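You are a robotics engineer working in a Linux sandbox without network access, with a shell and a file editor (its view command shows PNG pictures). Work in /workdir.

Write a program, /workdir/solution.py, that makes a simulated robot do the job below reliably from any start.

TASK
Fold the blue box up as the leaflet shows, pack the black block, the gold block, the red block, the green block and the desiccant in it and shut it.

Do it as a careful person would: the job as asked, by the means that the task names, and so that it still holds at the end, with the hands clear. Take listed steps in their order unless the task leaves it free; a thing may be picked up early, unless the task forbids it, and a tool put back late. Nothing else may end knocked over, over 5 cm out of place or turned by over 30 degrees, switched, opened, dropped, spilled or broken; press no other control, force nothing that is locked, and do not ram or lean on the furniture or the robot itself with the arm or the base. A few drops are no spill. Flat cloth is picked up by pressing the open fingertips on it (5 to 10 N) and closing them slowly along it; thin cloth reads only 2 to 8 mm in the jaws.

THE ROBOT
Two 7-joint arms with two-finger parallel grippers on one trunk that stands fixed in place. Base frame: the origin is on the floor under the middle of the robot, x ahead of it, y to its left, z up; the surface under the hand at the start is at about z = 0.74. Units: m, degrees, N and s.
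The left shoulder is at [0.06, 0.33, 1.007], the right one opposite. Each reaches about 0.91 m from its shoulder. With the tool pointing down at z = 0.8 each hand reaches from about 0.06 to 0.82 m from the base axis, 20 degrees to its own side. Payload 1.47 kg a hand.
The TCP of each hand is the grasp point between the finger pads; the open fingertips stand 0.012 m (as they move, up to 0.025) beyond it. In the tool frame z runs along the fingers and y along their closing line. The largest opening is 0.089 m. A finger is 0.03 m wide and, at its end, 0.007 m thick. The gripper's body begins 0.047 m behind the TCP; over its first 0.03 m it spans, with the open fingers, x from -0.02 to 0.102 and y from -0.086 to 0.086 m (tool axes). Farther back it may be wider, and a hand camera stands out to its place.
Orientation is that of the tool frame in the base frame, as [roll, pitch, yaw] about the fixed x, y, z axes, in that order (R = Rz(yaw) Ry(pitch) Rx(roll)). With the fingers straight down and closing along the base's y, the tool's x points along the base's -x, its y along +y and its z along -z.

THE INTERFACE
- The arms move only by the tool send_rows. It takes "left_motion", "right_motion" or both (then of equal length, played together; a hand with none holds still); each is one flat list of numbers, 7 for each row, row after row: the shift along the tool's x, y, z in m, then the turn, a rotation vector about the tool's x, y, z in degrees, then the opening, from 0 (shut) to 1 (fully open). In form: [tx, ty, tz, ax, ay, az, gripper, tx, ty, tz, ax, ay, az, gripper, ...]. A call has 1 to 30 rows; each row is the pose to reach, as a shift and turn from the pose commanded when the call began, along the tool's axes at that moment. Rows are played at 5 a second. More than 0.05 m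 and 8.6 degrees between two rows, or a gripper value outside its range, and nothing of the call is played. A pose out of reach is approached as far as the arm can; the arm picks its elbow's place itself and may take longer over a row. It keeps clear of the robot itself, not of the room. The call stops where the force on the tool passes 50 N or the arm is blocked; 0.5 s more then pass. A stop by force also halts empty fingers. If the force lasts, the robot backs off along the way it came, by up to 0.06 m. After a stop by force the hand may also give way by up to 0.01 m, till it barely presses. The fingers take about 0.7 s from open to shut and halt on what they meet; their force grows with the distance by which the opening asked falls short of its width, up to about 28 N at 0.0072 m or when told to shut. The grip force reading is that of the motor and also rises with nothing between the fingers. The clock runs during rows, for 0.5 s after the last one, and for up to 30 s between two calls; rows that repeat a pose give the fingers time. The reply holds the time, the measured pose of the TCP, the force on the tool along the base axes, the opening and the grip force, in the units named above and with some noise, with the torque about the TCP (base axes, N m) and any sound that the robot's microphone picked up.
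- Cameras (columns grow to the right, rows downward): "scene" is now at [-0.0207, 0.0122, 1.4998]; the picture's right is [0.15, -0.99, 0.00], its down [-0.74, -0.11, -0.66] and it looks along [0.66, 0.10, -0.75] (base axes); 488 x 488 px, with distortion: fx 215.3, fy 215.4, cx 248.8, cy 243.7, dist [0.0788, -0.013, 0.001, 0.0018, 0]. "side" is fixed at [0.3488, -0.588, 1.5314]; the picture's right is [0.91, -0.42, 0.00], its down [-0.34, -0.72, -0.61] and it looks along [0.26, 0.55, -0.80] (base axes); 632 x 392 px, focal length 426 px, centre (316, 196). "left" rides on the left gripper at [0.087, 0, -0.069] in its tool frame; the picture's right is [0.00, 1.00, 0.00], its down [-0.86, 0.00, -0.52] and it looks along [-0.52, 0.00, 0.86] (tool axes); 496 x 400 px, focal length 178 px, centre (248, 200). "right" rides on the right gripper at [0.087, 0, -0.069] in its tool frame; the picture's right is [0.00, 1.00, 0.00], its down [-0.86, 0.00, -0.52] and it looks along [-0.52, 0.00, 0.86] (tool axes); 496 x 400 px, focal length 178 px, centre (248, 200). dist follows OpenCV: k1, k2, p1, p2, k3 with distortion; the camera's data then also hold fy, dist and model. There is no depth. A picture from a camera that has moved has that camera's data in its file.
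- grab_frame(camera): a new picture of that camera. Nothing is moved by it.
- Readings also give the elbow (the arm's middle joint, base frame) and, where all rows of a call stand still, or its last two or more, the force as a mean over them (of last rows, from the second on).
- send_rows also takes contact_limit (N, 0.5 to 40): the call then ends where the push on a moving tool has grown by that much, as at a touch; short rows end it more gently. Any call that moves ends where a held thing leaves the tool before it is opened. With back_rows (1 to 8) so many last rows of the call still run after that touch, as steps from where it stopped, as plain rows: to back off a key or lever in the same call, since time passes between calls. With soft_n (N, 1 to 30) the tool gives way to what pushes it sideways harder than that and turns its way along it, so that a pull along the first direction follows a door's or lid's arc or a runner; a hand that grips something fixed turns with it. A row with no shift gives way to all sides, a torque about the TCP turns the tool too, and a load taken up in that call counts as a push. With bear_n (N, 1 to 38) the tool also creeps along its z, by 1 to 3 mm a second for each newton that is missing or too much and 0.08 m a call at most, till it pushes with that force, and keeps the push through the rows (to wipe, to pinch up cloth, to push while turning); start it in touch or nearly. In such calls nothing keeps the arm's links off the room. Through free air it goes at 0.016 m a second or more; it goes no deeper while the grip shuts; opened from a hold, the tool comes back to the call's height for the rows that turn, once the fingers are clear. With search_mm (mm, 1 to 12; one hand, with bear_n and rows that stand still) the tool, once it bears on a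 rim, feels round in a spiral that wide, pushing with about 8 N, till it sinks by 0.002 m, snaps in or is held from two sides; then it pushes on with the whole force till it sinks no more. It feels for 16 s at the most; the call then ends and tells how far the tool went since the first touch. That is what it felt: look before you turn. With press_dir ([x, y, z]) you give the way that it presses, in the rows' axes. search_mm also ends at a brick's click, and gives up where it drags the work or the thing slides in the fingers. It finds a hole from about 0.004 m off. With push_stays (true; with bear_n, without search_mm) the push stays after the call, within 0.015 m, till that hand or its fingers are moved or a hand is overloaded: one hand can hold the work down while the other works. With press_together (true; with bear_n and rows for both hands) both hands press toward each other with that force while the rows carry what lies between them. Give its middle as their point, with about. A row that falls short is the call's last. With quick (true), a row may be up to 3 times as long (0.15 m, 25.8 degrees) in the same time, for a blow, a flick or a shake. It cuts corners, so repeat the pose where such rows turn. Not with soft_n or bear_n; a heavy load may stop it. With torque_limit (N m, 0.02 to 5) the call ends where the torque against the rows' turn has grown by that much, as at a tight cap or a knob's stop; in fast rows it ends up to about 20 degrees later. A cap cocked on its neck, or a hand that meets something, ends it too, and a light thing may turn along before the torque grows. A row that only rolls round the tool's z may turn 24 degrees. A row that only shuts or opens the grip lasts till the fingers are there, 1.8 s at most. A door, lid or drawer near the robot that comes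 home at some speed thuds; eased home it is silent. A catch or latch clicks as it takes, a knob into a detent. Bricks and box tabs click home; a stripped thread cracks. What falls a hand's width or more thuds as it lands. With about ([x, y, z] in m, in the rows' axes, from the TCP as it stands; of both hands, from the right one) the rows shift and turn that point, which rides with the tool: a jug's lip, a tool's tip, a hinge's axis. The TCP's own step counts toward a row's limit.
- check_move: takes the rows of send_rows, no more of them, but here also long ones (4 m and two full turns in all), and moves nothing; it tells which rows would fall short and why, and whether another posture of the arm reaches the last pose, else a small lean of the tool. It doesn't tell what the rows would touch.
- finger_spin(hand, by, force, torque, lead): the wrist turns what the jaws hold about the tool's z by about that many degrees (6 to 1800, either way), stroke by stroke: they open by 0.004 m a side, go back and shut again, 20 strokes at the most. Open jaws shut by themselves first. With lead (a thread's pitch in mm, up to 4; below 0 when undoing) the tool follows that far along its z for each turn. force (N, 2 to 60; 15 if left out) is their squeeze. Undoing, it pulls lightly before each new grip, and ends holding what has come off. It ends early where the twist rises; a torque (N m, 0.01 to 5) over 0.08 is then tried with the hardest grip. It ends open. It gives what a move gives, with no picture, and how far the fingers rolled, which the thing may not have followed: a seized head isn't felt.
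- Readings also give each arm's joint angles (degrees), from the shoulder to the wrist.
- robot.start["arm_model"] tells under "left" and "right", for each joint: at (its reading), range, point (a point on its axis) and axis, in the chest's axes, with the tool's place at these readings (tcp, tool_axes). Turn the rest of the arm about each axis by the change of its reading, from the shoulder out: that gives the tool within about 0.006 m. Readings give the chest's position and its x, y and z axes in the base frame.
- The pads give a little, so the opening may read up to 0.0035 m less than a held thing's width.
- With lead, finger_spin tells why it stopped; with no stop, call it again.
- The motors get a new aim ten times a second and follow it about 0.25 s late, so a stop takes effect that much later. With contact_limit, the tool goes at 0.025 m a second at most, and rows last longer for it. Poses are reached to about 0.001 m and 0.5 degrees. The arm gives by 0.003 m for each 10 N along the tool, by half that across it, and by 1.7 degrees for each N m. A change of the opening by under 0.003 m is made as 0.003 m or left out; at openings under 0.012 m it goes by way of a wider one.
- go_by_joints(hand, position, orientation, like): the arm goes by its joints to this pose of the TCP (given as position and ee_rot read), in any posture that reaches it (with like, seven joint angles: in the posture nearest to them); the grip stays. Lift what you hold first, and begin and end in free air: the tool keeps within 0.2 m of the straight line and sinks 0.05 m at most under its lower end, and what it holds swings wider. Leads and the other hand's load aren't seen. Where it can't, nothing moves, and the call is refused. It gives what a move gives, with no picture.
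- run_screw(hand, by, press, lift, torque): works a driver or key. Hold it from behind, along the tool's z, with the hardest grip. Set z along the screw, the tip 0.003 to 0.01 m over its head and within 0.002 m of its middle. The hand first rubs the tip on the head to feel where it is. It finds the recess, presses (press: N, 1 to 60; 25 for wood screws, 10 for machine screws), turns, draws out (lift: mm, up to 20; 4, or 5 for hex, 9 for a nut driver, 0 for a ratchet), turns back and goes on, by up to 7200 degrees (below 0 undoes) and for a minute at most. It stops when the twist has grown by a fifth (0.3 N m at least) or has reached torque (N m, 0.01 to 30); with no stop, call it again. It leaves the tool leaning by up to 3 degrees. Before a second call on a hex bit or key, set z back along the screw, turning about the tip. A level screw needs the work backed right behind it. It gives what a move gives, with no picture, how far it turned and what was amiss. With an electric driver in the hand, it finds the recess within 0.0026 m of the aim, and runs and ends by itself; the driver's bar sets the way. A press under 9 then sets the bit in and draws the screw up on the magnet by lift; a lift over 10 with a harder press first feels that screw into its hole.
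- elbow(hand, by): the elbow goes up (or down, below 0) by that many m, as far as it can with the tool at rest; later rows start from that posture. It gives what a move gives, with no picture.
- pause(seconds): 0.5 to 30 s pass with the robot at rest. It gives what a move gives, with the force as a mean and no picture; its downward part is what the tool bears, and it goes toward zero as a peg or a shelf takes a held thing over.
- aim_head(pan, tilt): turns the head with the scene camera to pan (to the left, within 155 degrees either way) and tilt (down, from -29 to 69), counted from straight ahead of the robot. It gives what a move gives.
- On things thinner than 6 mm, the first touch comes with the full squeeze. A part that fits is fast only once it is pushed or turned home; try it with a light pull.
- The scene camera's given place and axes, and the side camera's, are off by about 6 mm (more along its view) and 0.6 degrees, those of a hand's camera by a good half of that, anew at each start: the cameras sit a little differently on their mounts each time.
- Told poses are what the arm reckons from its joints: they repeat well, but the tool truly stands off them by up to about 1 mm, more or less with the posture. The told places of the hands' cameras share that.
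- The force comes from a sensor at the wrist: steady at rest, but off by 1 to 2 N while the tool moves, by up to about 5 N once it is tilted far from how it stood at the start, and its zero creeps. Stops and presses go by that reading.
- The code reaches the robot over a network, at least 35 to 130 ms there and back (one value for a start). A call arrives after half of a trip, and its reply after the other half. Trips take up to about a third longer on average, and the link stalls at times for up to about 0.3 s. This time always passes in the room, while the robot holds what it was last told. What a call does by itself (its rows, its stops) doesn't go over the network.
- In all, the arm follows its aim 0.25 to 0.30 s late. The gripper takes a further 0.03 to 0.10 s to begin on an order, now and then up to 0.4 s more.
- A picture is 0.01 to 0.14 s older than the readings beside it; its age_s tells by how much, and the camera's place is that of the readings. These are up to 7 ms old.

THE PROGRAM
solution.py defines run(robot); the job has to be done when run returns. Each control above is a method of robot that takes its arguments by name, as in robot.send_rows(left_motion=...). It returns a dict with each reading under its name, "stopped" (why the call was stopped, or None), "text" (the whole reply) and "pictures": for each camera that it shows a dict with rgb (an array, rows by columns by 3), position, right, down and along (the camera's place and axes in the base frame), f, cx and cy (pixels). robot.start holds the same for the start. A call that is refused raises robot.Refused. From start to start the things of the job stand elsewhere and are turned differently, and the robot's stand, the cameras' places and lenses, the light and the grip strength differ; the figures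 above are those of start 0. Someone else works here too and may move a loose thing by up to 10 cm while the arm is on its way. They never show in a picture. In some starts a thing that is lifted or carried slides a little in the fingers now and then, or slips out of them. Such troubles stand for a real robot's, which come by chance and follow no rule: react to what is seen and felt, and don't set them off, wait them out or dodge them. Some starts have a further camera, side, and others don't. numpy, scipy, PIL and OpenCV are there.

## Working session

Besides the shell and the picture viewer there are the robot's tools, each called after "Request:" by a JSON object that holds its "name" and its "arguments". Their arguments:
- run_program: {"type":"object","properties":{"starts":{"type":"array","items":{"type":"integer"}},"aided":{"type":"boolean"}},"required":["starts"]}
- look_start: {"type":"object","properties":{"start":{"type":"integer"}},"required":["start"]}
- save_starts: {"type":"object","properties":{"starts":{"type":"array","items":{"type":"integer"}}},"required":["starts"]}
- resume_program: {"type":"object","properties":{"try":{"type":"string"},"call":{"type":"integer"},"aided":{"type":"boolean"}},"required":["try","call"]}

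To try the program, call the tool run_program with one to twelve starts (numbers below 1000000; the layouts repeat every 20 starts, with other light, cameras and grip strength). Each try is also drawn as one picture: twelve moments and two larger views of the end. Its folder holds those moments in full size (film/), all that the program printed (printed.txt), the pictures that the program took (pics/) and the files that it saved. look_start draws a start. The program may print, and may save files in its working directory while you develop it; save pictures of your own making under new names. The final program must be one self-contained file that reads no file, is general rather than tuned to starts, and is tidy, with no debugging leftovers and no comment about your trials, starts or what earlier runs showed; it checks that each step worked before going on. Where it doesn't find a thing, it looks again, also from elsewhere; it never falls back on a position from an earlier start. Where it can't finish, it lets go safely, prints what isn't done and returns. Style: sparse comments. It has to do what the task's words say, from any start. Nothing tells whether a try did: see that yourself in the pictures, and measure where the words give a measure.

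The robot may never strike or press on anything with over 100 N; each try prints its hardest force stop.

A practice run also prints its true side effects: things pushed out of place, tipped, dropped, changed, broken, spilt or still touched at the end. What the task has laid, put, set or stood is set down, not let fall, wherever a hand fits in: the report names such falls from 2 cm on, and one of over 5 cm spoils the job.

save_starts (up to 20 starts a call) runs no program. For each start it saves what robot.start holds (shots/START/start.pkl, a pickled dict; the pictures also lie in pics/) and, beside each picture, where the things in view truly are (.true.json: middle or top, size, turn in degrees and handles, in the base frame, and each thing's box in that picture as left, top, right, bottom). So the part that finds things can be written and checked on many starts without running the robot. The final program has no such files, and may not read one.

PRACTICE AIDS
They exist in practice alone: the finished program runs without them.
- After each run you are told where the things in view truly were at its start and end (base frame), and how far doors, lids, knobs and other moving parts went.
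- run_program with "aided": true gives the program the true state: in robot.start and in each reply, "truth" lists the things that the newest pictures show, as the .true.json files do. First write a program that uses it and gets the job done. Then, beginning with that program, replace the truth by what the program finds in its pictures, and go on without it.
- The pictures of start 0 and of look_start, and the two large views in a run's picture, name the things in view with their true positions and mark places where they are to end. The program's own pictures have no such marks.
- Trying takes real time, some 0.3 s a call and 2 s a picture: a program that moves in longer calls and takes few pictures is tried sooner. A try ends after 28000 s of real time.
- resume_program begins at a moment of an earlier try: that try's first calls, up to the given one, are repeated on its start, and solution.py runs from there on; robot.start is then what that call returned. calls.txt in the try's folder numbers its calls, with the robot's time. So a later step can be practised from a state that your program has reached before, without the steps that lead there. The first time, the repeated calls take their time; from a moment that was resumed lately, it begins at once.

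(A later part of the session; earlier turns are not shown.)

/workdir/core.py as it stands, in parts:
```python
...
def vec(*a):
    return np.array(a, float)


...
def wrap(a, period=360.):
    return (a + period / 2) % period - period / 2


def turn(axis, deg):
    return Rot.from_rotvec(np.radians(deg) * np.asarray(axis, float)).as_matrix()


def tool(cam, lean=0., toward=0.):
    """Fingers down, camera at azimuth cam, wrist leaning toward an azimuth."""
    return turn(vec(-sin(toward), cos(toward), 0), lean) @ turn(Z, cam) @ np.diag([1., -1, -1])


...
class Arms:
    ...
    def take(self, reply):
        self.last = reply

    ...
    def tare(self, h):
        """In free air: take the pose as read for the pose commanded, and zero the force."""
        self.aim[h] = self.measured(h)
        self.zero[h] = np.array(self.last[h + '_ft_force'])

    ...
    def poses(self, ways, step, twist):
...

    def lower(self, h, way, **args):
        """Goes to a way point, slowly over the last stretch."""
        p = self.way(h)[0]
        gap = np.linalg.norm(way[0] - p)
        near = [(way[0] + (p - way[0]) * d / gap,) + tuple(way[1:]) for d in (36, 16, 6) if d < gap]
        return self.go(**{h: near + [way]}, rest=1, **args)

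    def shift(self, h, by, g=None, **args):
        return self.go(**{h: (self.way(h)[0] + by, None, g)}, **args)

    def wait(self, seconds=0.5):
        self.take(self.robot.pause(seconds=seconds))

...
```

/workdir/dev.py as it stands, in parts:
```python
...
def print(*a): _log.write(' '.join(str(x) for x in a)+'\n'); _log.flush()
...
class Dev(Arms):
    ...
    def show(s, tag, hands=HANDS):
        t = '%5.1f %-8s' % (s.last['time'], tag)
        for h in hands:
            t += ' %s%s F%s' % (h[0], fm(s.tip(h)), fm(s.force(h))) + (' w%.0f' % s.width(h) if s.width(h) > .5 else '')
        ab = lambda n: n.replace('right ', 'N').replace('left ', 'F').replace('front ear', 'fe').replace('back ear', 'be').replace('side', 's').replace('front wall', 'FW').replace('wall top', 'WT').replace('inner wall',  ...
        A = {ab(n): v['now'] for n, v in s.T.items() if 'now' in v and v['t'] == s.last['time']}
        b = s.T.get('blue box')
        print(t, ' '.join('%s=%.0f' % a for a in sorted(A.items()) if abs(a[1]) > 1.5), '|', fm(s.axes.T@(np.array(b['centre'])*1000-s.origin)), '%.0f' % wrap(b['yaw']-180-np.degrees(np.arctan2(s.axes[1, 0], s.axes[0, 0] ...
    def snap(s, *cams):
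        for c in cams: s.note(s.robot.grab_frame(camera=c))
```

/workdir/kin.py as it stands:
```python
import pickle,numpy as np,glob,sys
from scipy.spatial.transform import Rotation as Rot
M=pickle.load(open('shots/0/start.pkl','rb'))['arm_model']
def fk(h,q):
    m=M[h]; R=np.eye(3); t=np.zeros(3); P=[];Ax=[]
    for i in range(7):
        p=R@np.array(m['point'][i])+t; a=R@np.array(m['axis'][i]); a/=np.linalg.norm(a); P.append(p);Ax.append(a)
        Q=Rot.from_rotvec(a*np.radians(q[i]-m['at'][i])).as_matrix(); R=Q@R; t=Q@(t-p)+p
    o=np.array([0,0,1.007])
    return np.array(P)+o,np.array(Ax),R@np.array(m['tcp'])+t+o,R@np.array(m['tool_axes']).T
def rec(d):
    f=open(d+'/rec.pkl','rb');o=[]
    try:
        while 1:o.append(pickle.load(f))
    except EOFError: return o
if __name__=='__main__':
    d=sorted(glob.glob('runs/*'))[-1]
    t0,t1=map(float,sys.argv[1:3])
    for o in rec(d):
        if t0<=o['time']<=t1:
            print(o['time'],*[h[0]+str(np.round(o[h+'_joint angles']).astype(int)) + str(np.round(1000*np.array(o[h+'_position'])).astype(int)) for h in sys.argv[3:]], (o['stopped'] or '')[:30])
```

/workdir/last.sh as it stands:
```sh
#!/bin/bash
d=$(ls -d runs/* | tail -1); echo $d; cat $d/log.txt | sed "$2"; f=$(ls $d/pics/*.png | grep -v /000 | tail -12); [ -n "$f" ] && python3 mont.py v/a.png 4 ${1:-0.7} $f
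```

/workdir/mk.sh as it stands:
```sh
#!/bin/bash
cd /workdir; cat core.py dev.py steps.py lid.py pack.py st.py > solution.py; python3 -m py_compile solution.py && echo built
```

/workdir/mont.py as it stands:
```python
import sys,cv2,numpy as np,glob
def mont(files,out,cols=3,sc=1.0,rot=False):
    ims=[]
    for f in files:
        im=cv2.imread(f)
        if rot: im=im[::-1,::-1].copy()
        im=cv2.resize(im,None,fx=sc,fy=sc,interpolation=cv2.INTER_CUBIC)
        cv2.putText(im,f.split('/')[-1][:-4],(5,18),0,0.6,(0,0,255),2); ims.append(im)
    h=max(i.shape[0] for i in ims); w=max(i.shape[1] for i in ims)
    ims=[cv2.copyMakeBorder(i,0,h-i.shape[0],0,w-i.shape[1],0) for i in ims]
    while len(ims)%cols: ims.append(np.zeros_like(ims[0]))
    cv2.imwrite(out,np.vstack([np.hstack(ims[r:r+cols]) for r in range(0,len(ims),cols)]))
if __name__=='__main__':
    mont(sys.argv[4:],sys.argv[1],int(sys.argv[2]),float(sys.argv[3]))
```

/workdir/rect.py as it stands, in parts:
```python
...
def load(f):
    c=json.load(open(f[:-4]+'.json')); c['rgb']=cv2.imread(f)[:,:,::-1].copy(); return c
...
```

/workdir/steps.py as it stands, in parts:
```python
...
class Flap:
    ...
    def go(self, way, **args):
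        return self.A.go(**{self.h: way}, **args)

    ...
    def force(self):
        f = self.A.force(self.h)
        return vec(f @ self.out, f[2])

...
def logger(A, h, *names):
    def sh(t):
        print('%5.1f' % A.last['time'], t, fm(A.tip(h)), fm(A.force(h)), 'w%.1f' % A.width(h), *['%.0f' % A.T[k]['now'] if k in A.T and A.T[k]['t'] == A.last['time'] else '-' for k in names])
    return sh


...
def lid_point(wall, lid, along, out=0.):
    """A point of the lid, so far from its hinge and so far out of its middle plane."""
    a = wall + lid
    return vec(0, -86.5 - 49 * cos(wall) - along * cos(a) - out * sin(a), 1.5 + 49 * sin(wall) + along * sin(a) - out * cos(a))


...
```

```bash
cd /workdir && ./last.sh 0.7 's/ [FN][bfs]e*=[0-9]*//g; s/ [IWF][WT]=[0-9]*//g'
```

```text
runs/050_start12
506.7 start    l[-43 -3.2 96] F[0.2 -0.2 -1.0] w45 r[20 -261 170] F[-0.1 -0.5 0.1] w88 BW=3 flap=101 | [0.0 0.0 1.0] 0  
514.9 grip [0.0 -292 42] [-0.8 0.0 0.1] w3.3 2 4 100 40 40
519.9 up [0.1 -203 174] [0.3 0.6 -1.3] w3.3 40 13 97 40 40
524.0 rest     l[130 99 200] F[0.1 0.7 0.7] r[-0.3 -263 171] F[0.1 0.0 -0.3] w53 BW=8 Fw=40 Nw=40 flap=98 lid=7 | [0.1 -1.0 1.0] 0  
536.2 ramp     l[130 100 201] F[-0.5 0.7 -0.2] r[-0.2 -105 187] F[-0.2 -0.5 0.1] BW=70 Fw=40 Nw=40 flap=98 lid=24 | [0.0 0.0 1.0] 0  
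538.3 ramp     l[130 100 201] F[-0.2 0.4 -0.2] r[-0.4 -28 173] F[-0.5 -0.7 0.8] BW=91 Fw=40 Nw=40 flap=98 lid=28 | [0.0 0.0 1.0] 0  
542.2 far      l[101 -3.2 140] F[4.1 -0.0 -1.4] r[-0.2 -29 173] F[-0.8 -1.1 1.1] BW=91 Fw=78 Nw=40 flap=98 lid=28 | [0.0 0.0 1.0] 0  
543.7 let go   l[100 -4.2 141] F[3.7 -0.5 0.1] r[0.2 -73 187] F[-0.5 0.1 0.4] BW=91 Fw=79 Nw=40 flap=98 lid=27 | [0.0 0.0 1.0] 0  
548.0 near     l[100 -4.6 140] F[3.0 -1.0 0.5] r[-92 -2.3 141] F[-3.8 1.6 0.7] Fw=82 Nw=84 flap=98 lid=24 | [0.0 0.0 1.0] 0  
549.7 squeeze  l[87 -4.2 140] F[4.0 -0.7 -1.1] r[-80 -2.4 141] F[-4.5 0.4 0.9] Fw=100 Nw=104 flap=98 lid=24 | [0.0 0.0 1.0] 0  
551.1 a128     l[87 9.3 125] F[3.2 -1.7 0.3] r[-80 14.3 128] F[-5.0 2.1 3.3] Fw=98 Nw=102 flap=98 lid=32 | [0.1 -1.0 1.0] 0  
552.4 a138     l[86 22 107] F[2.3 0.0 -0.4] r[-79 25 110] F[-4.3 0.9 3.2] Fw=88 Nw=96 flap=107 lid=46 | [0.1 -1.0 1.0] 0  
553.7 a148     l[85 30 87] F[0.0 -0.4 -0.5] r[-79 35 96] F[-4.0 1.4 12.3] Fw=86 Nw=94 flap=102 lid=58 | [0.1 -1.0 1.0] 0  
555.0 a158     l[86 37 68] F[1.6 1.3 0.7] r[-77 46 89] F[-3.4 4.5 28] Fw=91 Nw=96 flap=102 lid=59 | [0.1 -1.0 1.0] 0  
556.5 open     l[115 35 67] F[0.1 -0.3 -0.5] r[-99 42 82] F[7.6 7.2 18.0] Fw=90 Nw=95 flap=116 lid=59 | [-12.2 1.9 1.0] 7  
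559.4 above    l[131 179 200] F[-0.2 -0.4 0.0] r[-0.5 40 171] F[0.0 0.0 0.0] Fw=54 flap=102 lid=27 | [-14.0 -0.2 1.0] 8  
561.7 z120 [0.4 50 120] [-0.1 0.7 0.4] w0.0 41 - - - 54
563.1 z100 [0.5 51 100] [-0.1 0.5 0.3] w0.0 41 - - - 54
564.6 z80 [0.6 51 81] [-0.1 0.6 0.3] w0.0 41 - - - 54
565.8 z65 [0.1 50 65] [-0.0 0.5 0.4] w0.0 41 - - - 54
567.0 z55 [0.3 51 55] [-0.1 0.8 0.5] w0.0 41 - - - 54
568.0 z51 [0.4 51 51] [-0.4 0.8 0.4] w0.0 41 - - - 54
569.0 z47 [0.3 51 47] [0.0 0.6 0.7] w0.0 41 - - - 54
574.6 held     l[130 179 200] F[-0.3 -0.4 -0.3] r[0.4 51 47] F[-0.3 0.5 0.6] BW=41 Fw=54 | [-14.0 -0.2 1.0] 8  
576.1 free     l[130 179 200] F[-0.2 -0.3 -0.2] r[0.6 51 138] F[0.1 0.5 0.4] Fw=54 lid=27 | [-14.0 -0.2 1.0] 8  
586.8 later    l[130 179 200] F[-0.1 -0.5 -0.2] r[0.3 51 138] F[-0.1 0.7 0.5] Fw=54 lid=27 | [-14.0 -0.2 1.0] 8  
```

View /workdir/v/a.png

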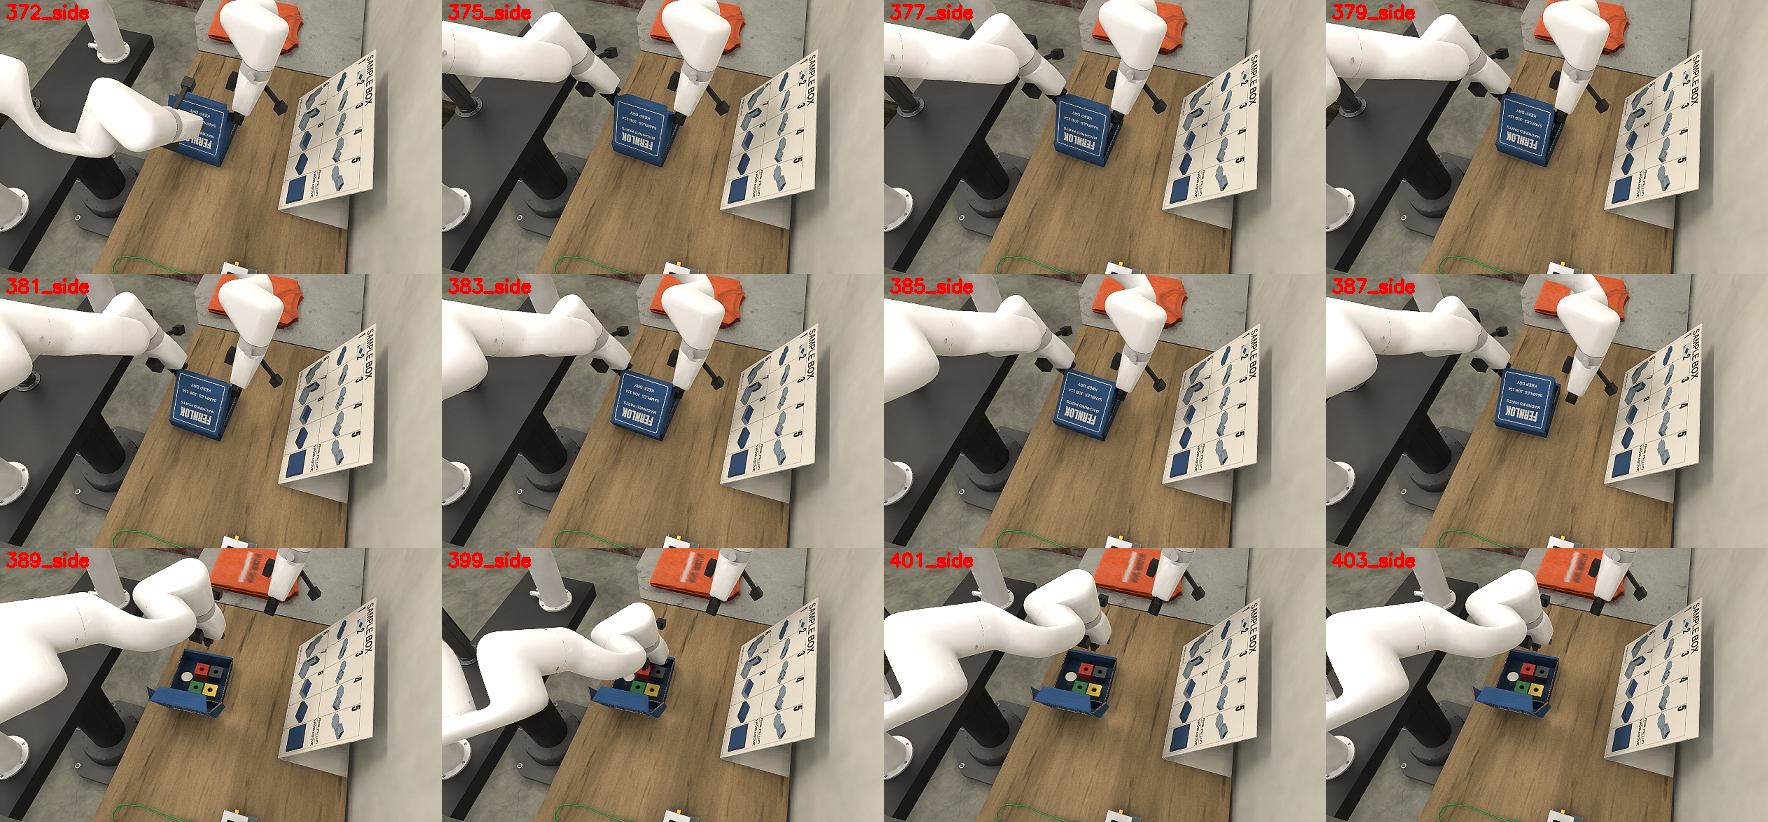

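```bash
cd /workdir && ls runs | tail -12; cat runs/045_start12/log.txt | tail -32; cat runs/045_start12/calls.txt | tail -3
```

```text
039_start12
040_start12
041_start12
042_start12
043_start12
044_start12
045_start12
046_start12
047_start12
048_start12
049_start12
050_start12
658.8 start    l[-41 259 261] F[-0.6 0.1 -0.8] w89 r[-0.1 -37 92] F[0.2 0.1 0.0] w51 BW=40 Fbe=92 Fs=90 IW=85 Nbe=92 Ns=90 Nw=102 WT=94 lid=5 | [0.0 0.0 1.0] 0  
666.6 start [-0.1 -250 95] [0.0 0.0 0.0] w0.0 40 5 96 102 102 - - - -
668.5 a60 [-0.4 -191 151] [0.0 -0.2 -0.4] w0.0 56 6 96 102 102 92 - - -
669.9 a75 [-0.6 -147 170] [0.1 -0.3 -0.5] w0.0 69 8 96 102 102 92 92 - -
671.3 a90 [-0.7 -100 177] [0.2 -0.4 -0.6] w0.0 82 10 96 102 102 92 92 - -
672.8 a105 [-0.2 -64 173] [-0.0 -0.8 0.1] w0.0 91 15 96 102 102 92 92 - -
675.0 a120 [-1.4 -34 161] [0.6 -0.7 0.2] w0.0 91 29 96 102 102 92 92 90 -
676.5 a135 [-0.5 -6.3 143] [0.0 -0.9 0.1] w0.0 91 44 96 102 102 92 - 90 90
677.9 a150 [-1.5 15.2 117] [-0.3 -0.4 0.1] w0.0 - 60 96 102 102 - - 90 90
677.9 snap     l[-0.6 201 150] F[-0.8 -0.2 -0.1] r[-1.5 15.2 117] F[-0.3 -0.4 0.1] FW=89 Fs=90 Fw=102 IW=85 Ns=90 Nw=102 WT=94 flap=96 lid=60 | [0.0 0.0 1.0] 0  
678.9 a155 [-0.8 21 108] [-0.2 -0.7 0.0] w0.0 - 64 96 102 102 - - 90 -
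680.5 a160 [-0.7 25 99] [0.3 -0.4 0.0] w0.0 - 69 96 102 102 - - 90 -
681.4 a165 [-0.3 29 87] [0.1 -0.6 0.0] w0.0 - 74 96 102 102 - - 90 -
681.4 snap     l[-0.6 200 150] F[-0.9 -0.0 -0.8] r[-0.3 29 87] F[0.1 -0.6 0.0] FW=89 Ffe=90 Fw=102 IW=85 Ns=90 Nw=102 WT=94 flap=96 lid=74 | [0.0 0.0 1.0] 0  
682.4 a170 [-0.1 32 77] [-0.2 -0.3 0.4] w0.0 - 79 97 102 102 - - 90 -
683.2 a175 [-0.5 33 64] [0.2 0.3 0.0] w0.0 - 84 97 102 102 - - 90 -
684.0 a180 [-0.6 34 52] [-0.2 -0.3 0.2] w0.0 - 89 97 102 102 - - 90 -
684.8 a185 [-0.3 35 46] [-2.9 -2.4 8.7] w0.0 - 92 106 102 102 - - 90 -
689.5 held [-0.2 35 46] [-2.7 -1.9 8.5] w0.0 - 92 106 102 102 - - 90 -
689.5 snap     l[-0.8 200 150] F[-0.6 0.1 -0.5] r[-0.2 35 46] F[-2.7 -1.9 8.5] FW=89 Ffe=90 Fw=102 IW=85 Ns=90 Nw=102 WT=94 flap=106 lid=92 | [0.0 0.0 1.0] 0  
690.5 free [-0.3 34 56] [0.2 0.0 -0.5] w0.0 - 90 100 102 102 - - 90 -
691.4 free [-0.9 34 70] [0.5 -0.1 0.2] w0.0 - 85 100 102 102 - - 90 -
692.2 free [-0.7 34 86] [0.2 0.3 -0.5] w0.0 - 80 100 102 102 - - 90 -
693.1 free [-0.7 34 100] [0.3 -0.3 -0.4] w0.0 - 76 100 102 102 - - 90 -
693.9 free [-0.6 34 116] [0.2 -0.2 -0.7] w0.0 - 71 100 102 102 - - 90 -
697.5 later [-0.7 34 116] [-0.2 -0.1 -0.4] w0.0 - 71 100 102 102 - - 90 -
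697.5 end      l[-0.6 200 150] F[-0.5 0.1 -0.6] r[-0.7 34 116] F[-0.2 -0.1 -0.4] FW=89 Ffe=90 Fs=90 Fw=102 IW=86 Ns=90 Nw=102 WT=94 flap=100 lid=71 | [0.0 0.0 1.0] 0  
423 697.6 s grab_frame
424 697.7 s grab_frame
425 697.9 s grab_frame
```

```bash
cd /workdir && ls runs/050_start12/pics | tail -20 && python3 -c "
from PIL import Image
ims=[Image.open(f'runs/050_start12/pics/{n}_side.png').crop((220,110,400,270)).resize((720,640),Image.LANCZOS) for n in (381,383,385,387)]
W=Image.new('RGB',(1440,1280))
for i,m in enumerate(ims): W.paste(m,((i%2)*720,(i//2)*640))
W.save('v/a.png')"
```

```text
377_side.json
377_side.png
379_side.json
379_side.png
381_side.json
381_side.png
383_side.json
383_side.png
385_side.json
385_side.png
387_side.json
387_side.png
389_side.json
389_side.png
399_side.json
399_side.png
401_side.json
401_side.png
403_side.json
403_side.png
```

View /workdir/v/a.png

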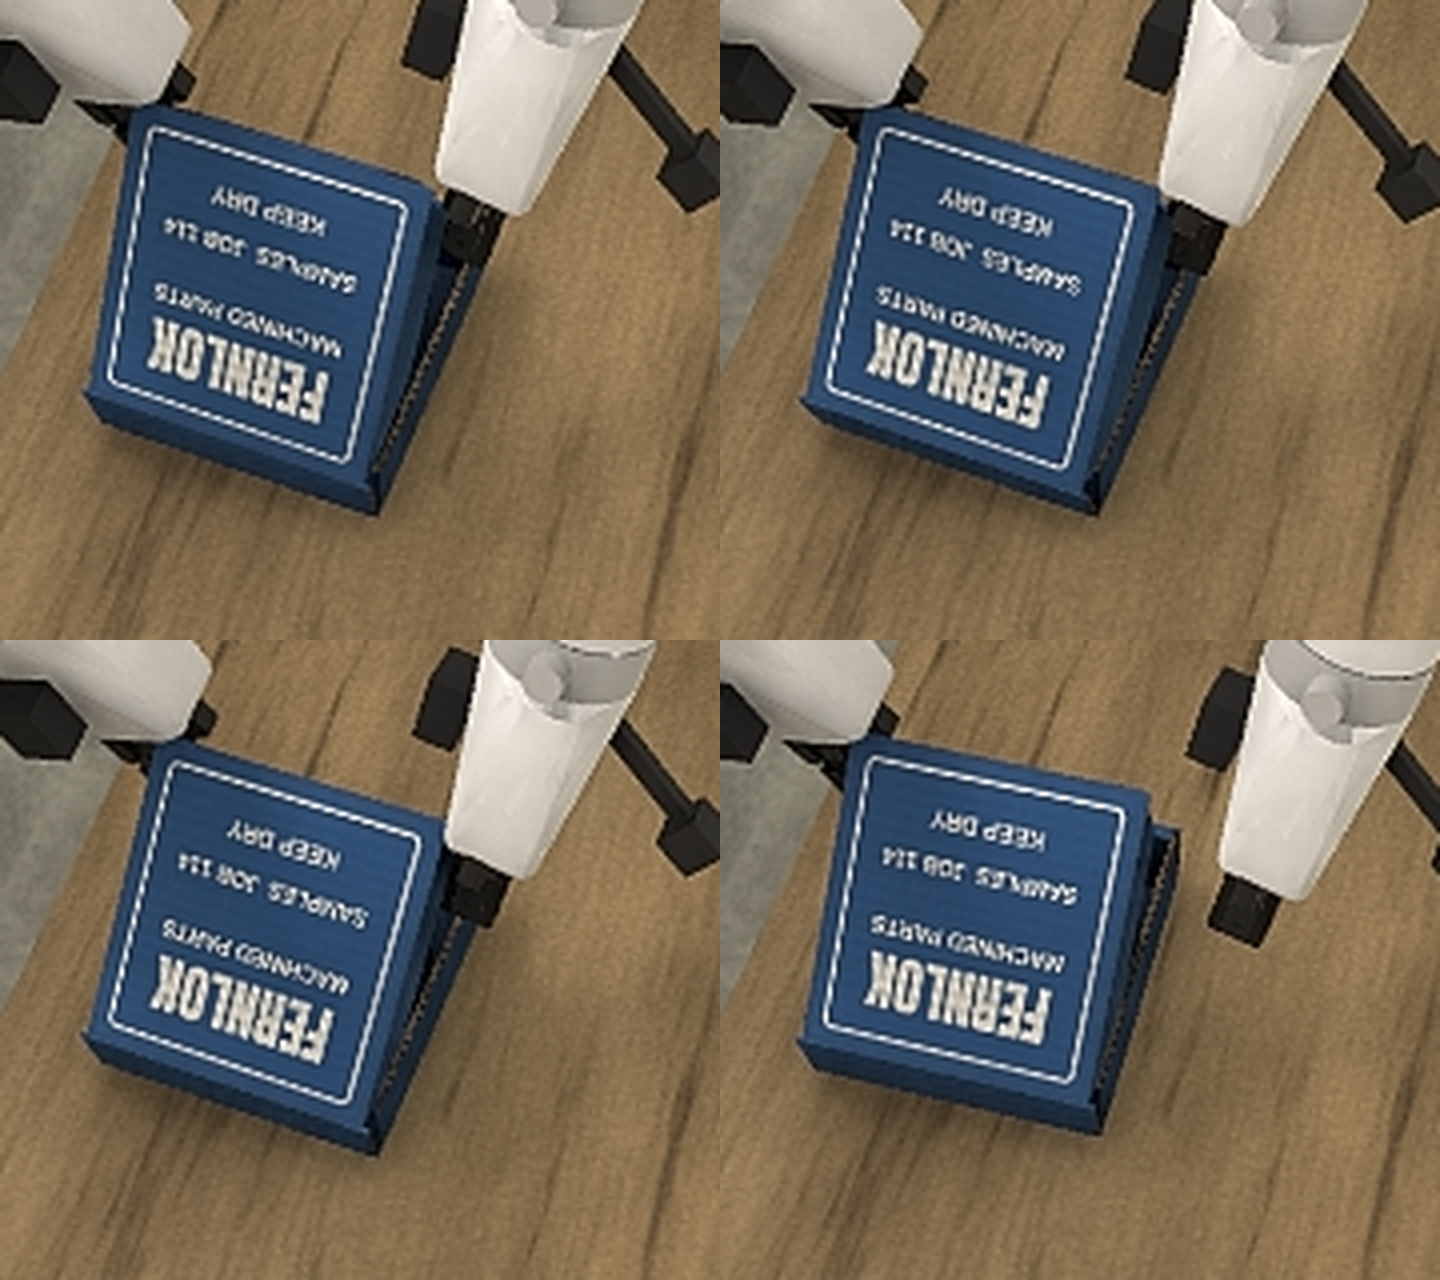

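```bash
cd /workdir && sed -n 7,15p runs/050_start12/log.txt; python3 kin.py 551 557 right | tail -6; cat runs/050_start12/calls.txt | sed -n '365,390p' | cut -c1-100
```

```text
542.2 far      l[101 -3.2 140] F[4.1 -0.0 -1.4] r[-0.2 -29 173] F[-0.8 -1.1 1.1] BW=91 Fbe=92 Fs=90 Fw=78 Nbe=92 Nw=40 WT=94 flap=98 lid=28 | [0.0 0.0 1.0] 0  
543.7 let go   l[100 -4.2 141] F[3.7 -0.5 0.1] r[0.2 -73 187] F[-0.5 0.1 0.4] BW=91 Fbe=92 Fs=90 Fw=79 Nbe=92 Nw=40 WT=94 flap=98 lid=27 | [0.0 0.0 1.0] 0  
548.0 near     l[100 -4.6 140] F[3.0 -1.0 0.5] r[-92 -2.3 141] F[-3.8 1.6 0.7] Fbe=92 Fs=90 Fw=82 Nbe=92 Ns=90 Nw=84 WT=94 flap=98 lid=24 | [0.0 0.0 1.0] 0  
549.7 squeeze  l[87 -4.2 140] F[4.0 -0.7 -1.1] r[-80 -2.4 141] F[-4.5 0.4 0.9] Fbe=92 Fs=90 Fw=100 Nbe=92 Ns=90 Nw=104 WT=94 flap=98 lid=24 | [0.0 0.0 1.0] 0  
551.1 a128     l[87 9.3 125] F[3.2 -1.7 0.3] r[-80 14.3 128] F[-5.0 2.1 3.3] Fbe=92 Fs=90 Fw=98 Nbe=92 Ns=90 Nw=102 WT=94 flap=98 lid=32 | [0.1 -1.0 1.0] 0  
552.4 a138     l[86 22 107] F[2.3 0.0 -0.4] r[-79 25 110] F[-4.3 0.9 3.2] FW=89 Fs=90 Fw=88 IW=85 Ns=90 Nw=96 WT=94 flap=107 lid=46 | [0.1 -1.0 1.0] 0  
553.7 a148     l[85 30 87] F[0.0 -0.4 -0.5] r[-79 35 96] F[-4.0 1.4 12.3] FW=89 Fs=90 Fw=86 IW=85 Ns=90 Nw=94 WT=94 flap=102 lid=58 | [0.1 -1.0 1.0] 0  
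555.0 a158     l[86 37 68] F[1.6 1.3 0.7] r[-77 46 89] F[-3.4 4.5 28] FW=90 Fs=92 Fw=91 IW=86 Ns=92 Nw=96 WT=94 flap=102 lid=59 | [0.1 -1.0 1.0] 0  
556.5 open     l[115 35 67] F[0.1 -0.3 -0.5] r[-99 42 82] F[7.6 7.2 18.0] FW=90 Fs=92 Fw=90 IW=86 Ns=92 Nw=95 WT=94 flap=116 lid=59 | [-12.2 1.9 1.0] 7  
551.1 r[  0  19  52 121 -46  35   0][440  80 890] 
552.4 r[  4  22  49 119 -51  36   4][442  90 872] 
553.7 r[  8  25  46 117 -55  36   7][443 101 858] 
555.0 r[ 11  27  44 115 -58  36  10][444 111 851] 
556.5 r[ 11  26  44 118 -57  35  12][423 110 844] 
```

```bash
cd /workdir && grep -n "53[6-9]\.\|540\." runs/050_start12/calls.txt | head; cat >> lid.py <<'EOF'


def shut2(A):
    sh = logger(A, 'right', 'back wall', 'lid', 'lid flap', 'right lid wing', 'left lid wing')
    def look(tag): A.snap('side', 'scene'); A.show(tag)
    R = tool(90, 40, -90)
    def ramp(a):
        wall = min(0.93 * a, 91)
        along = np.interp(a, (10, 50, 55, 100), (151, 140, 138, 148))
        return lid_point(wall, a - wall, along, 1.5 + (163 - along) * max(0, np.tan(np.radians(50 - a)))) - R[:, 0] * 15, R, 0.
    turned = {1: turn(X, -10) @ tool(0, 14, 0), -1: turn(X, 10) @ tool(90, 25, 180)}
    def wing(s, a, u):
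        Q = turned[s]
        edge = 15 * Q[:, 0] if s > 0 else 6.7 * Q[:, 1] * -np.sign(Q[0, 1])
        return lid_point(91, a - 91, np.interp(a, (118, 158), (88, 104)), -26) + X * s * u + edge, Q, 0.
    A.go(left=[wing(1, 118, 125)], rest=1); A.tare('left')
    A.go(left=[wing(1, 118, 86)], step=8, rest=1); look('far')
    A.go(right=[ramp(110), ramp(100)], step=15); look('let go')
    A.go(right=[(vec(-130, -90, 190), tool(90, 20, -135)), wing(-1, 118, 125)], rest=1); A.tare('right')
    A.go(right=wing(-1, 118, 86), step=8, rest=1); look('near')
    A.go(left=wing(1, 118, 74), right=wing(-1, 118, 74), step=4, rest=1); look('squeeze')
    for a in (126, 134, 142, 150, 158):
        A.go(left=wing(1, a, 74), right=wing(-1, a, 74), step=8); look('a%d' % a)
    A.go(left=wing(1, 158, 100), right=wing(-1, 158, 100), step=8); look('open')
    A.go(left=(vec(130, 180, 200),), right=[(vec(-100, 0, 200),), (vec(0, 40, 170), tool(90, 15, -90))], rest=1); A.tare('right'); look('above')
    for z in (120, 100, 80, 65, 55, 51, 47):
        A.go(right=(vec(0, 50, z),), step=8, rest=1); sh('z%d' % z)
        if A.force('right')[2] > 10: break
    A.wait(5); look('held')
    A.shift('right', Z * 90); look('free'); A.wait(10); look('later')
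EOF
sed -i 's/^    shut(A)/    shut2(A)/' st.py; ./mk.sh
```

```text
312:312 536.2 s send_rows
313:313 536.3 s grab_frame
314:314 538.3 s send_rows
315:315 538.4 s grab_frame
316:316 540.1 s send_rows
built
```

Request:
{"name": "resume_program", "arguments": {"try": "050_start12", "call": 315, "aided": true}}

```text
start 12: the program ran to its end; ended at 589 s after 53 calls; force stops 0; side effects: none; picture: runs/051_start12/film.png
truly, at the start (base frame, m): blue box middle [0.525, 0.058, 0.741], turned 175.0 degrees; black block middle [0.732, 0.325, 0.758], turned 167.0 degrees; blue box inside top [0.525, 0.057, 0.743], turned 175.0 degrees; gold block middle [0.73, 0.235, 0.758], turned -101.0 degrees; red block middle [0.747, 0.068, 0.758], turned -102.0 degrees; green block middle [0.732, -0.123, 0.758], turned 12.0 degrees; desiccant middle [0.752, -0.053, 0.754], turned -65.0 degrees; blue box right lid wing middle [0.41, -0.153, 0.741], turned to 0.0 degrees (shut 90.0, open 0.0); blue box lid middle [0.506, -0.158, 0.741], turned to 0.0 degrees (shut 90.0, open 0.0); blue box right back ear middle [0.409, -0.043, 0.741], turned to 0.0 degrees (shut 90.0, open 0.0); blue box back wall middle [0.515, -0.053, 0.741], turned to -0.0 degrees (shut 90.0, open 0.0); blue box lid flap middle [0.497, -0.259, 0.741], turned to 0.0 degrees (shut 90.0, open 0.0); blue box left lid wing middle [0.601, -0.17, 0.741], turned to 0.0 degrees (shut 90.0, open 0.0); blue box right front ear middle [0.429, 0.18, 0.741], turned to -0.0 degrees (shut 90.0, open 0.0); blue box left back ear middle [0.621, -0.061, 0.741], turned to 0.0 degrees (shut 90.0, open 0.0); blue box right side middle [0.419, 0.068, 0.741], turned to 0.0 degrees (shut 90.0,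 open 0.0)
truly, at the end (base frame, m): blue box middle [0.515, 0.057, 0.741], turned 167.0 degrees; black block middle [0.56, 0.078, 0.761], turned 167.0 degrees; blue box inside top [0.515, 0.056, 0.743], turned 167.0 degrees; gold block middle [0.543, 0.011, 0.761], turned -104.0 degrees; red block middle [0.515, 0.089, 0.761], turned -102.0 degrees; green block middle [0.499, 0.02, 0.761], turned -13.0 degrees; desiccant middle [0.468, 0.064, 0.757], turned -54.0 degrees; blue box wall top middle [0.534, 0.139, 0.79], turned to 93.8 degrees (shut 90.0, open 0.0); blue box inner wall middle [0.533, 0.135, 0.766], turned to 85.4 degrees (shut 90.0, open 0.0); blue box front wall middle [0.535, 0.142, 0.766], turned to 89.4 degrees (shut 90.0, open 0.0); blue box left side middle [0.594, 0.039, 0.766], turned to 89.7 degrees (shut 90.0, open 0.0); blue box right side middle [0.435, 0.076, 0.766], turned to 89.7 degrees (shut 90.0, open 0.0); blue box left back ear middle [0.549, -0.035, 0.766], turned to 92.0 degrees (shut 90.0, open 0.0); blue box right back ear middle [0.444, -0.011, 0.766], turned to 91.7 degrees (shut 90.0, open 0.0); blue box back wall middle [0.491, -0.047, 0.755], turned to 34.4 degrees (shut 90.0, open 0.0); blue box lid middle [0.474, -0.121, 0.829], turned to 12.3 degrees (shut 90.0, open 0.0)
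truly, parts that move: blue box right lid wing turns from 90 (shut) to 0 (open) degrees: 0 at the start, 0 to 48.8 on the way, 44.9 at the end; blue box lid turns from 90 (shut) to 0 (open) degrees: 0 at the start, 0 to 34.2 on the way, 12.3 at the end; blue box right back ear turns from 90 (shut) to 0 (open) degrees: 0 at the start, 0 to 91.8 on the way, 91.7 at the end; blue box back wall turns from 90 (shut) to 0 (open) degrees: -0 at the start, -0 to 90.6 on the way, 34.4 at the end; blue box lid flap turns from 90 (shut) to 0 (open) degrees: 0 at the start, 0 to 101.4 on the way, 98.4 at the end; blue box left lid wing turns from 90 (shut) to 0 (open) degrees: 0 at the start, 0 to 43.6 on the way, 43.4 at the end; blue box right front ear turns from 90 (shut) to 0 (open) degrees: -0 at the start, -0 to -0 on the way, -0 at the end; blue box left back ear turns from 90 (shut) to 0 (open) degrees: 0 at the start, 0 to 92 on the way, 92 at the end
```

```bash
cd /workdir && ./last.sh 0.7 's/ [FN][bf]e=[0-9]*//g; s/ [IWF][WT]=[0-9]*//g'
```

```text
runs/051_start12
538.4 start    l[130 100 201] F[-0.3 0.2 -0.5] r[-0.5 -28 173] F[-0.3 -0.8 1.0] BW=91 Fs=90 Fw=40 Ns=90 Nw=40 flap=98 lid=28 | [0.0 0.0 1.0] 0  
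   !! 540.4 ['left hand out of reach, approached as far as the arm can: row 4 (row 4: joint 1 at its end (1 is at the shoulder); short by 0.02 m and 1.0 degrees)']
542.8 far      l[102 -18.6 112] F[4.7 3.0 0.1] r[-1.0 -30 173] F[-1.8 -3.1 1.4] BW=87 Fs=90 Fw=41 Nw=40 flap=98 lid=34 | [-11.5 -6.0 1.0] -8  
544.4 let go   l[101 -22 113] F[-0.3 0.1 0.2] r[-0.3 -74 186] F[0.1 -0.6 0.4] BW=82 Fs=90 Fw=44 Nw=40 flap=98 lid=24 | [-11.5 -6.0 1.0] -8  
549.0 near     l[101 -22 113] F[-0.4 0.2 0.4] r[-91 -21 112] F[0.3 -0.4 -3.0] BW=34 Fs=90 Ns=90 Nw=45 lid=12 | [-11.5 -6.0 1.0] -8  
550.6 squeeze  l[88 -22 113] F[-0.3 -0.4 0.1] r[-80 -21 112] F[0.4 -0.1 -3.0] BW=34 Fs=90 Ns=90 Nw=45 | [-11.5 -6.0 1.0] -8  
551.8 a126     l[88 -11.6 105] F[-0.2 -0.2 0.6] r[-80 -10.7 105] F[0.2 -0.2 -2.9] BW=34 Fs=90 Ns=90 Nw=45 | [-11.5 -6.0 1.0] -8  
553.0 a134     l[89 -1.9 97] F[-0.1 0.3 0.2] r[-80 -1.0 97] F[0.5 -0.2 -3.0] BW=34 Fs=90 Ns=90 Nw=45 | [-11.5 -6.0 1.0] -8  
554.3 a142     l[88 6.2 86] F[-0.4 -0.2 0.4] r[-80 7.5 86] F[0.5 -0.4 -2.3] BW=34 Fs=90 Ns=90 Nw=45 | [-11.5 -6.0 1.0] -8  
555.7 a150     l[88 14.0 74] F[0.0 0.0 0.5] r[-80 15.0 75] F[0.1 -0.4 -3.1] BW=34 Fs=90 Ns=90 Nw=45 | [-11.5 -6.0 1.0] -8  
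556.9 a158     l[88 19.8 62] F[-0.1 -0.1 0.4] r[-80 21 62] F[0.2 -0.4 -2.8] BW=34 Fs=90 Ns=90 Nw=45 | [-11.5 -6.0 1.0] -8  
558.5 open     l[114 19.4 62] F[0.1 -0.2 0.3] r[-106 21 62] F[0.6 -0.2 -3.3] BW=34 Fs=90 Ns=90 Nw=45 | [-11.5 -6.0 1.0] -8  
561.7 above    l[130 180 201] F[-0.2 -0.2 0.1] r[0.3 40 169] F[0.0 0.0 0.0] BW=34 Fs=90 Ns=90 lid=12 | [-11.5 -6.0 1.0] -8  
564.1 z120 [-0.4 49 120] [-0.1 0.2 0.1] w0.0 34 12 - - -
565.5 z100 [-0.1 49 100] [-0.0 0.3 0.0] w0.0 34 12 - - -
566.9 z80 [-0.3 50 80] [-0.0 0.1 -0.2] w0.0 34 12 - - -
568.1 z65 [-0.1 50 65] [0.2 0.3 0.1] w0.0 34 12 - - -
569.4 z55 [-0.4 49 55] [-0.0 0.5 0.0] w0.0 34 12 - - -
570.4 z51 [-0.6 49 51] [0.1 0.2 0.0] w0.0 34 12 - - -
571.4 z47 [-0.7 49 47] [-0.0 0.2 0.1] w0.0 34 12 - - -
577.0 held     l[130 180 201] F[-0.3 -0.0 -0.1] r[-0.6 49 47] F[-0.2 0.1 -0.2] BW=34 Fs=90 Ns=90 lid=12 | [-11.5 -6.0 1.0] -8  
578.4 free     l[130 180 201] F[-0.3 -0.1 0.1] r[-0.4 49 137] F[-0.3 0.1 -0.1] BW=34 Fs=90 Ns=90 lid=12 | [-11.5 -6.0 1.0] -8  
589.2 later    l[130 180 201] F[-0.3 -0.3 -0.1] r[-0.5 49 137] F[-0.2 0.4 -0.4] BW=34 Fs=90 Ns=90 lid=12 | [-11.5 -6.0 1.0] -8  
```

```bash
cd /workdir && python3 kin.py 538 546 left right | tail -8; cat kin.py; python3 - <<'EOF'
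import pickle
s=pickle.load(open('shots/12/start.pkl','rb'))
print(s['arm_model']['left']['range'], s['arm_model']['right']['range'])
for n in range(20):
    s=pickle.load(open(f'shots/{n}/start.pkl','rb'))
    print(n,[round(x) for x in s['left_joint angles']],[round(x) for x in s['right_joint angles']], s['left_position'], s['right_position'], round(s['chest position'][2],3))
EOF
```

```text
540.4 l[175 -75 -94  40 -61 102  32][669  73 904] r[  8  13  22 118  50  38 -93][523  18 932] 
542.8 l[173 -77 -94  52 -60  99  41][633  38 875] r[  8  13  22 118  50  38 -93][522  17 932] 
544.4 l[173 -77 -94  52 -60  99  41][631  35 876] r[  4   7  20 122  51  43 -98][519 -27 945] 
import pickle,numpy as np,glob,sys
from scipy.spatial.transform import Rotation as Rot
M=pickle.load(open('shots/0/start.pkl','rb'))['arm_model']
def fk(h,q):
    m=M[h]; R=np.eye(3); t=np.zeros(3); P=[];Ax=[]
    for i in range(7):
        p=R@np.array(m['point'][i])+t; a=R@np.array(m['axis'][i]); a/=np.linalg.norm(a); P.append(p);Ax.append(a)
        Q=Rot.from_rotvec(a*np.radians(q[i]-m['at'][i])).as_matrix(); R=Q@R; t=Q@(t-p)+p
    o=np.array([0,0,1.007])
    return np.array(P)+o,np.array(Ax),R@np.array(m['tcp'])+t+o,R@np.array(m['tool_axes']).T
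def rec(d):
    f=open(d+'/rec.pkl','rb');o=[]
    try:
        while 1:o.append(pickle.load(f))
    except EOFError: return o
if __name__=='__main__':
    d=sorted(glob.glob('runs/*'))[-1]
    t0,t1=map(float,sys.argv[1:3])
    for o in rec(d):
        if t0<=o['time']<=t1:
            print(o['time'],*[h[0]+str(np.round(o[h+'_joint angles']).astype(int)) + str(np.round(1000*np.array(o[h+'_position'])).astype(int)) for h in sys.argv[3:]], (o['stopped'] or '')[:30])
[[-175.0, 175.0], [-116.0, 118.0], [-175.0, 175.0], [-3.0, 181.0], [-175.0, 175.0], [-95.0, 178.0], [-175.0, 175.0]] [[-175.0, 175.0], [-116.0, 118.0], [-175.0, 175.0], [-3.0, 181.0], [-175.0, 175.0], [-95.0, 178.0], [-175.0, 175.0]]
0 [123, -38, -91, 102, -39, 80, -140] [81, -28, -49, 123, -22, 77, -139] [0.5607, 0.221, 0.9863] [0.4245, -0.1871, 1.0298] 1.007
1 [-86, -23, 63, 125, 22, 68, 146] [28, -1, 5, 108, 0, 72, -147] [0.465, 0.441, 0.9757] [0.4577, -0.0711, 1.025] 1.007
2 [29, -1, 4, 108, 0, 72, -147] [-78, -27, 61, 120, 24, 76, 154] [0.4576, 0.0701, 1.0227] [0.4776, -0.3705, 1.0163] 1.007
3 [61, -34, -34, 122, -18, 87, -147] [83, -20, -51, 122, -16, 72, -141] [0.3923, 0.2463, 1.0825] [0.4364, -0.1537, 1.0109] 1.007
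4 [37, -23, -16, 126, -6, 76, -156] [109, -35, -88, 109, -36, 76, -148] [0.4079, 0.2186, 1.0422] [0.5486, -0.2839, 0.9787] 1.007
5 [67, -39, -39, 127, -23, 86, -143] [-48, -16, 15, 116, 4, 79, 145] [0.3865, 0.2539, 1.0599] [0.4038, -0.5366, 1.0688] 1.007
6 [-28, 7, -12, 95, 2, 78, 140] [77, -38, -45, 126, -26, 83, -138] [0.4596, 0.6564, 1.0468] [0.4032, -0.227, 1.0448] 1.007
7 [38, -21, -15, 119, -5, 81, -156] [82, -25, -49, 120, -19, 78, -140] [0.4144, 0.207, 1.075] [0.4297, -0.1718, 1.0391] 1.007
8 [70, -25, -50, 118, -19, 80, -153] [86, -20, -51, 112, -16, 81, -140] [0.4576, 0.2585, 1.0506] [0.4381, -0.1483, 1.0663] 1.007
9 [36, -27, -17, 128, -8, 78, -157] [-51, 43, 81, 93, -43, 82, -146] [0.3972, 0.2376, 1.0498] [0.6088, -0.2631, 0.9772] 1.007
10 [39, -17, -15, 121, -4, 76, -154] [82, -26, -50, 122, -20, 77, -140] [0.4254, 0.1822, 1.0472] [0.4276, -0.1783, 1.0306] 1.007
11 [28, -3, 3, 116, 0, 67, -149] [73, -46, -40, 124, -28, 93, -139] [0.4534, 0.0922, 0.995] [0.377, -0.2682, 1.0814] 1.007
12 [37, -24, -17, 129, -7, 74, -156] [28, -5, 1, 121, 0, 64, -151] [0.4067, 0.2224, 1.0275] [0.4487, -0.1119, 0.9764] 1.007
13 [39, -18, -15, 122, -5, 75, -154] [-87, 36, 102, 116, -36, 76, -152] [0.4219, 0.1904, 1.0429] [0.5164, -0.3308, 0.9822] 1.007
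14 [39, -15, -14, 124, -4, 71, -154] [84, -19, -53, 124, -16, 68, -141] [0.4294, 0.173, 1.0159] [0.4369, -0.1529, 0.989] 1.007
15 [40, -15, -14, 119, -4, 76, -153] [86, -24, -51, 117, -18, 79, -139] [0.4308, 0.1693, 1.0479] [0.434, -0.1613, 1.0507] 1.007
16 [71, -35, -42, 128, -23, 80, -142] [37, -6, -8, 118, -1, 68, -150] [0.4009, 0.2316, 1.035] [0.4483, -0.1168, 1.0002] 1.007
17 [37, -23, -16, 122, -6, 80, -156] [82, -29, -48, 120, -22, 81, -139] [0.4092, 0.2155, 1.066] [0.4234, -0.1874, 1.0511] 1.007
18 [26, -6, 3, 116, 0, 70, -151] [86, -44, -61, 127, -38, 80, -140] [0.4493, 0.1109, 1.0126] [0.4464, -0.2789, 0.9924] 1.007
19 [-53, -16, 8, 117, 2, 78, 135] [81, -31, -48, 122, -23, 81, -138] [0.3513, 0.6049, 1.0617] [0.4189, -0.1962, 1.0448] 1.007
```

```bash
cd /workdir && python3 - <<'EOF'
s=open('core.py').read()
s=s.replace('''    def lower(self, h, way''','''    def unwind(self, h, way):
        """Goes by the joints to a way point, into the posture that has room for all the work."""
        p, R, _ = self.poses({h: way}, 1e3, 1e3)[h][-1]
        side = 1 if h == 'left' else -1
        cam = np.degrees(np.arctan2(R[1, 0], R[0, 0]))
        like = [30, 30, -20 * side, 110, 10 * side, 45, float(20 + wrap(cam + 25 * side) * -1 + 25 * side)]
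        self.take(self.robot.go_by_joints(hand=h, position=list(p / 1000), like=like,
                                          orientation=list(Rot.from_matrix(R).as_euler('xyz', degrees=True))))
        self.tare(h)

    def lower(self, h, way''')
open('core.py','w').write(s)
s=open('lid.py').read()
i=s.index('def shut2')
s=s[:i]+s[i:].replace('''    A.go(left=[wing(1, 118, 125)], rest=1)''','''    A.go(left=(vec(100, 260, 200),)); A.unwind('left', (vec(130, 200, 200), turned[1])); print(A.last['left_joint angles'])
    A.go(left=[(vec(135, 0, 200),), wing(1, 118, 125)], rest=1)''')
open('lid.py','w').write(s)
EOF
./mk.sh
```

```text
built
```

Request:
{"name": "resume_program", "arguments": {"try": "050_start12", "call": 315, "aided": true}}

```text
start 12: the program ran to its end; ended at 598 s after 55 calls; force stops 0; side effects: none; picture: runs/052_start12/film.png
truly, at the start (base frame, m): blue box middle [0.525, 0.058, 0.741], turned 175.0 degrees; black block middle [0.732, 0.325, 0.758], turned 167.0 degrees; blue box inside top [0.525, 0.057, 0.743], turned 175.0 degrees; gold block middle [0.73, 0.235, 0.758], turned -101.0 degrees; red block middle [0.747, 0.068, 0.758], turned -102.0 degrees; green block middle [0.732, -0.123, 0.758], turned 12.0 degrees; desiccant middle [0.752, -0.053, 0.754], turned -65.0 degrees; blue box right lid wing middle [0.41, -0.153, 0.741], turned to 0.0 degrees (shut 90.0, open 0.0); blue box lid middle [0.506, -0.158, 0.741], turned to 0.0 degrees (shut 90.0, open 0.0); blue box right back ear middle [0.409, -0.043, 0.741], turned to 0.0 degrees (shut 90.0, open 0.0); blue box back wall middle [0.515, -0.053, 0.741], turned to -0.0 degrees (shut 90.0, open 0.0); blue box lid flap middle [0.497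, -0.259, 0.741], turned to 0.0 degrees (shut 90.0, open 0.0); blue box left lid wing middle [0.601, -0.17, 0.741], turned to 0.0 degrees (shut 90.0, open 0.0); blue box right front ear middle [0.429, 0.18, 0.741], turned to -0.0 degrees (shut 90.0, open 0.0); blue box left back ear middle [0.621, -0.061, 0.741], turned to 0.0 degrees (shut 90.0, open 0.0); blue box right side middle [0.419, 0.068, 0.741], turned to 0.0 degrees (shut 90.0, open 0.0)
truly, at the end (base frame, m): blue box middle [0.525, 0.061, 0.741], turned 172.0 degrees; black block middle [0.568, 0.086, 0.761], turned 172.0 degrees; blue box inside top [0.525, 0.059, 0.743], turned 172.0 degrees; gold block middle [0.558, 0.017, 0.761], turned -98.0 degrees; red block middle [0.522, 0.092, 0.761], turned -97.0 degrees; green block middle [0.513, 0.022, 0.761], turned -7.0 degrees; desiccant middle [0.478, 0.063, 0.757], turned -49.0 degrees; blue box wall top middle [0.536, 0.143, 0.79], turned to 93.8 degrees (shut 90.0, open 0.0); blue box inner wall middle [0.536, 0.14, 0.766], turned to 85.4 degrees (shut 90.0, open 0.0); blue box front wall middle [0.537, 0.147, 0.766], turned to 89.4 degrees (shut 90.0, open 0.0); blue box right side middle [0.444, 0.072, 0.766], turned to 89.7 degrees (shut 90.0, open 0.0); blue box left side middle [0.606, 0.05, 0.766], turned to 89.7 degrees (shut 90.0, open 0.0); blue box left back ear middle [0.568, -0.028, 0.766], turned to 92.0 degrees (shut 90.0, open 0.0); blue box right back ear middle [0.46, -0.014, 0.766], turned to 91.7 degrees (shut 90.0, open 0.0); blue box lid middle [0.506, -0.083, 0.854], turned to 28.6 degrees (shut 90.0, open 0.0); blue box lid flap middle [0.505, -0.087, 0.935], turned to 98.4 degrees (shut 90.0, open 0.0)
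truly, parts that move: blue box right lid wing turns from 90 (shut) to 0 (open) degrees: 0 at the start, 0 to 40 on the way, 40 at the end; blue box lid turns from 90 (shut) to 0 (open) degrees: 0 at the start, 0 to 63.9 on the way, 28.6 at the end; blue box right back ear turns from 90 (shut) to 0 (open) degrees: 0 at the start, 0 to 91.7 on the way, 91.7 at the end; blue box back wall turns from 90 (shut) to 0 (open) degrees: -0 at the start, -0 to 90.6 on the way, 44.6 at the end; blue box lid flap turns from 90 (shut) to 0 (open) degrees: 0 at the start, 0 to 98.4 on the way, 98.4 at the end; blue box left lid wing turns from 90 (shut) to 0 (open) degrees: 0 at the start, 0 to 39.7 on the way, 33 at the end; blue box right front ear turns from 90 (shut) to 0 (open) degrees: -0 at the start, -0 to -0 on the way, -0 at the end; blue box left back ear turns from 90 (shut) to 0 (open) degrees: 0 at the start, 0 to 92 on the way, 92 at the end
```

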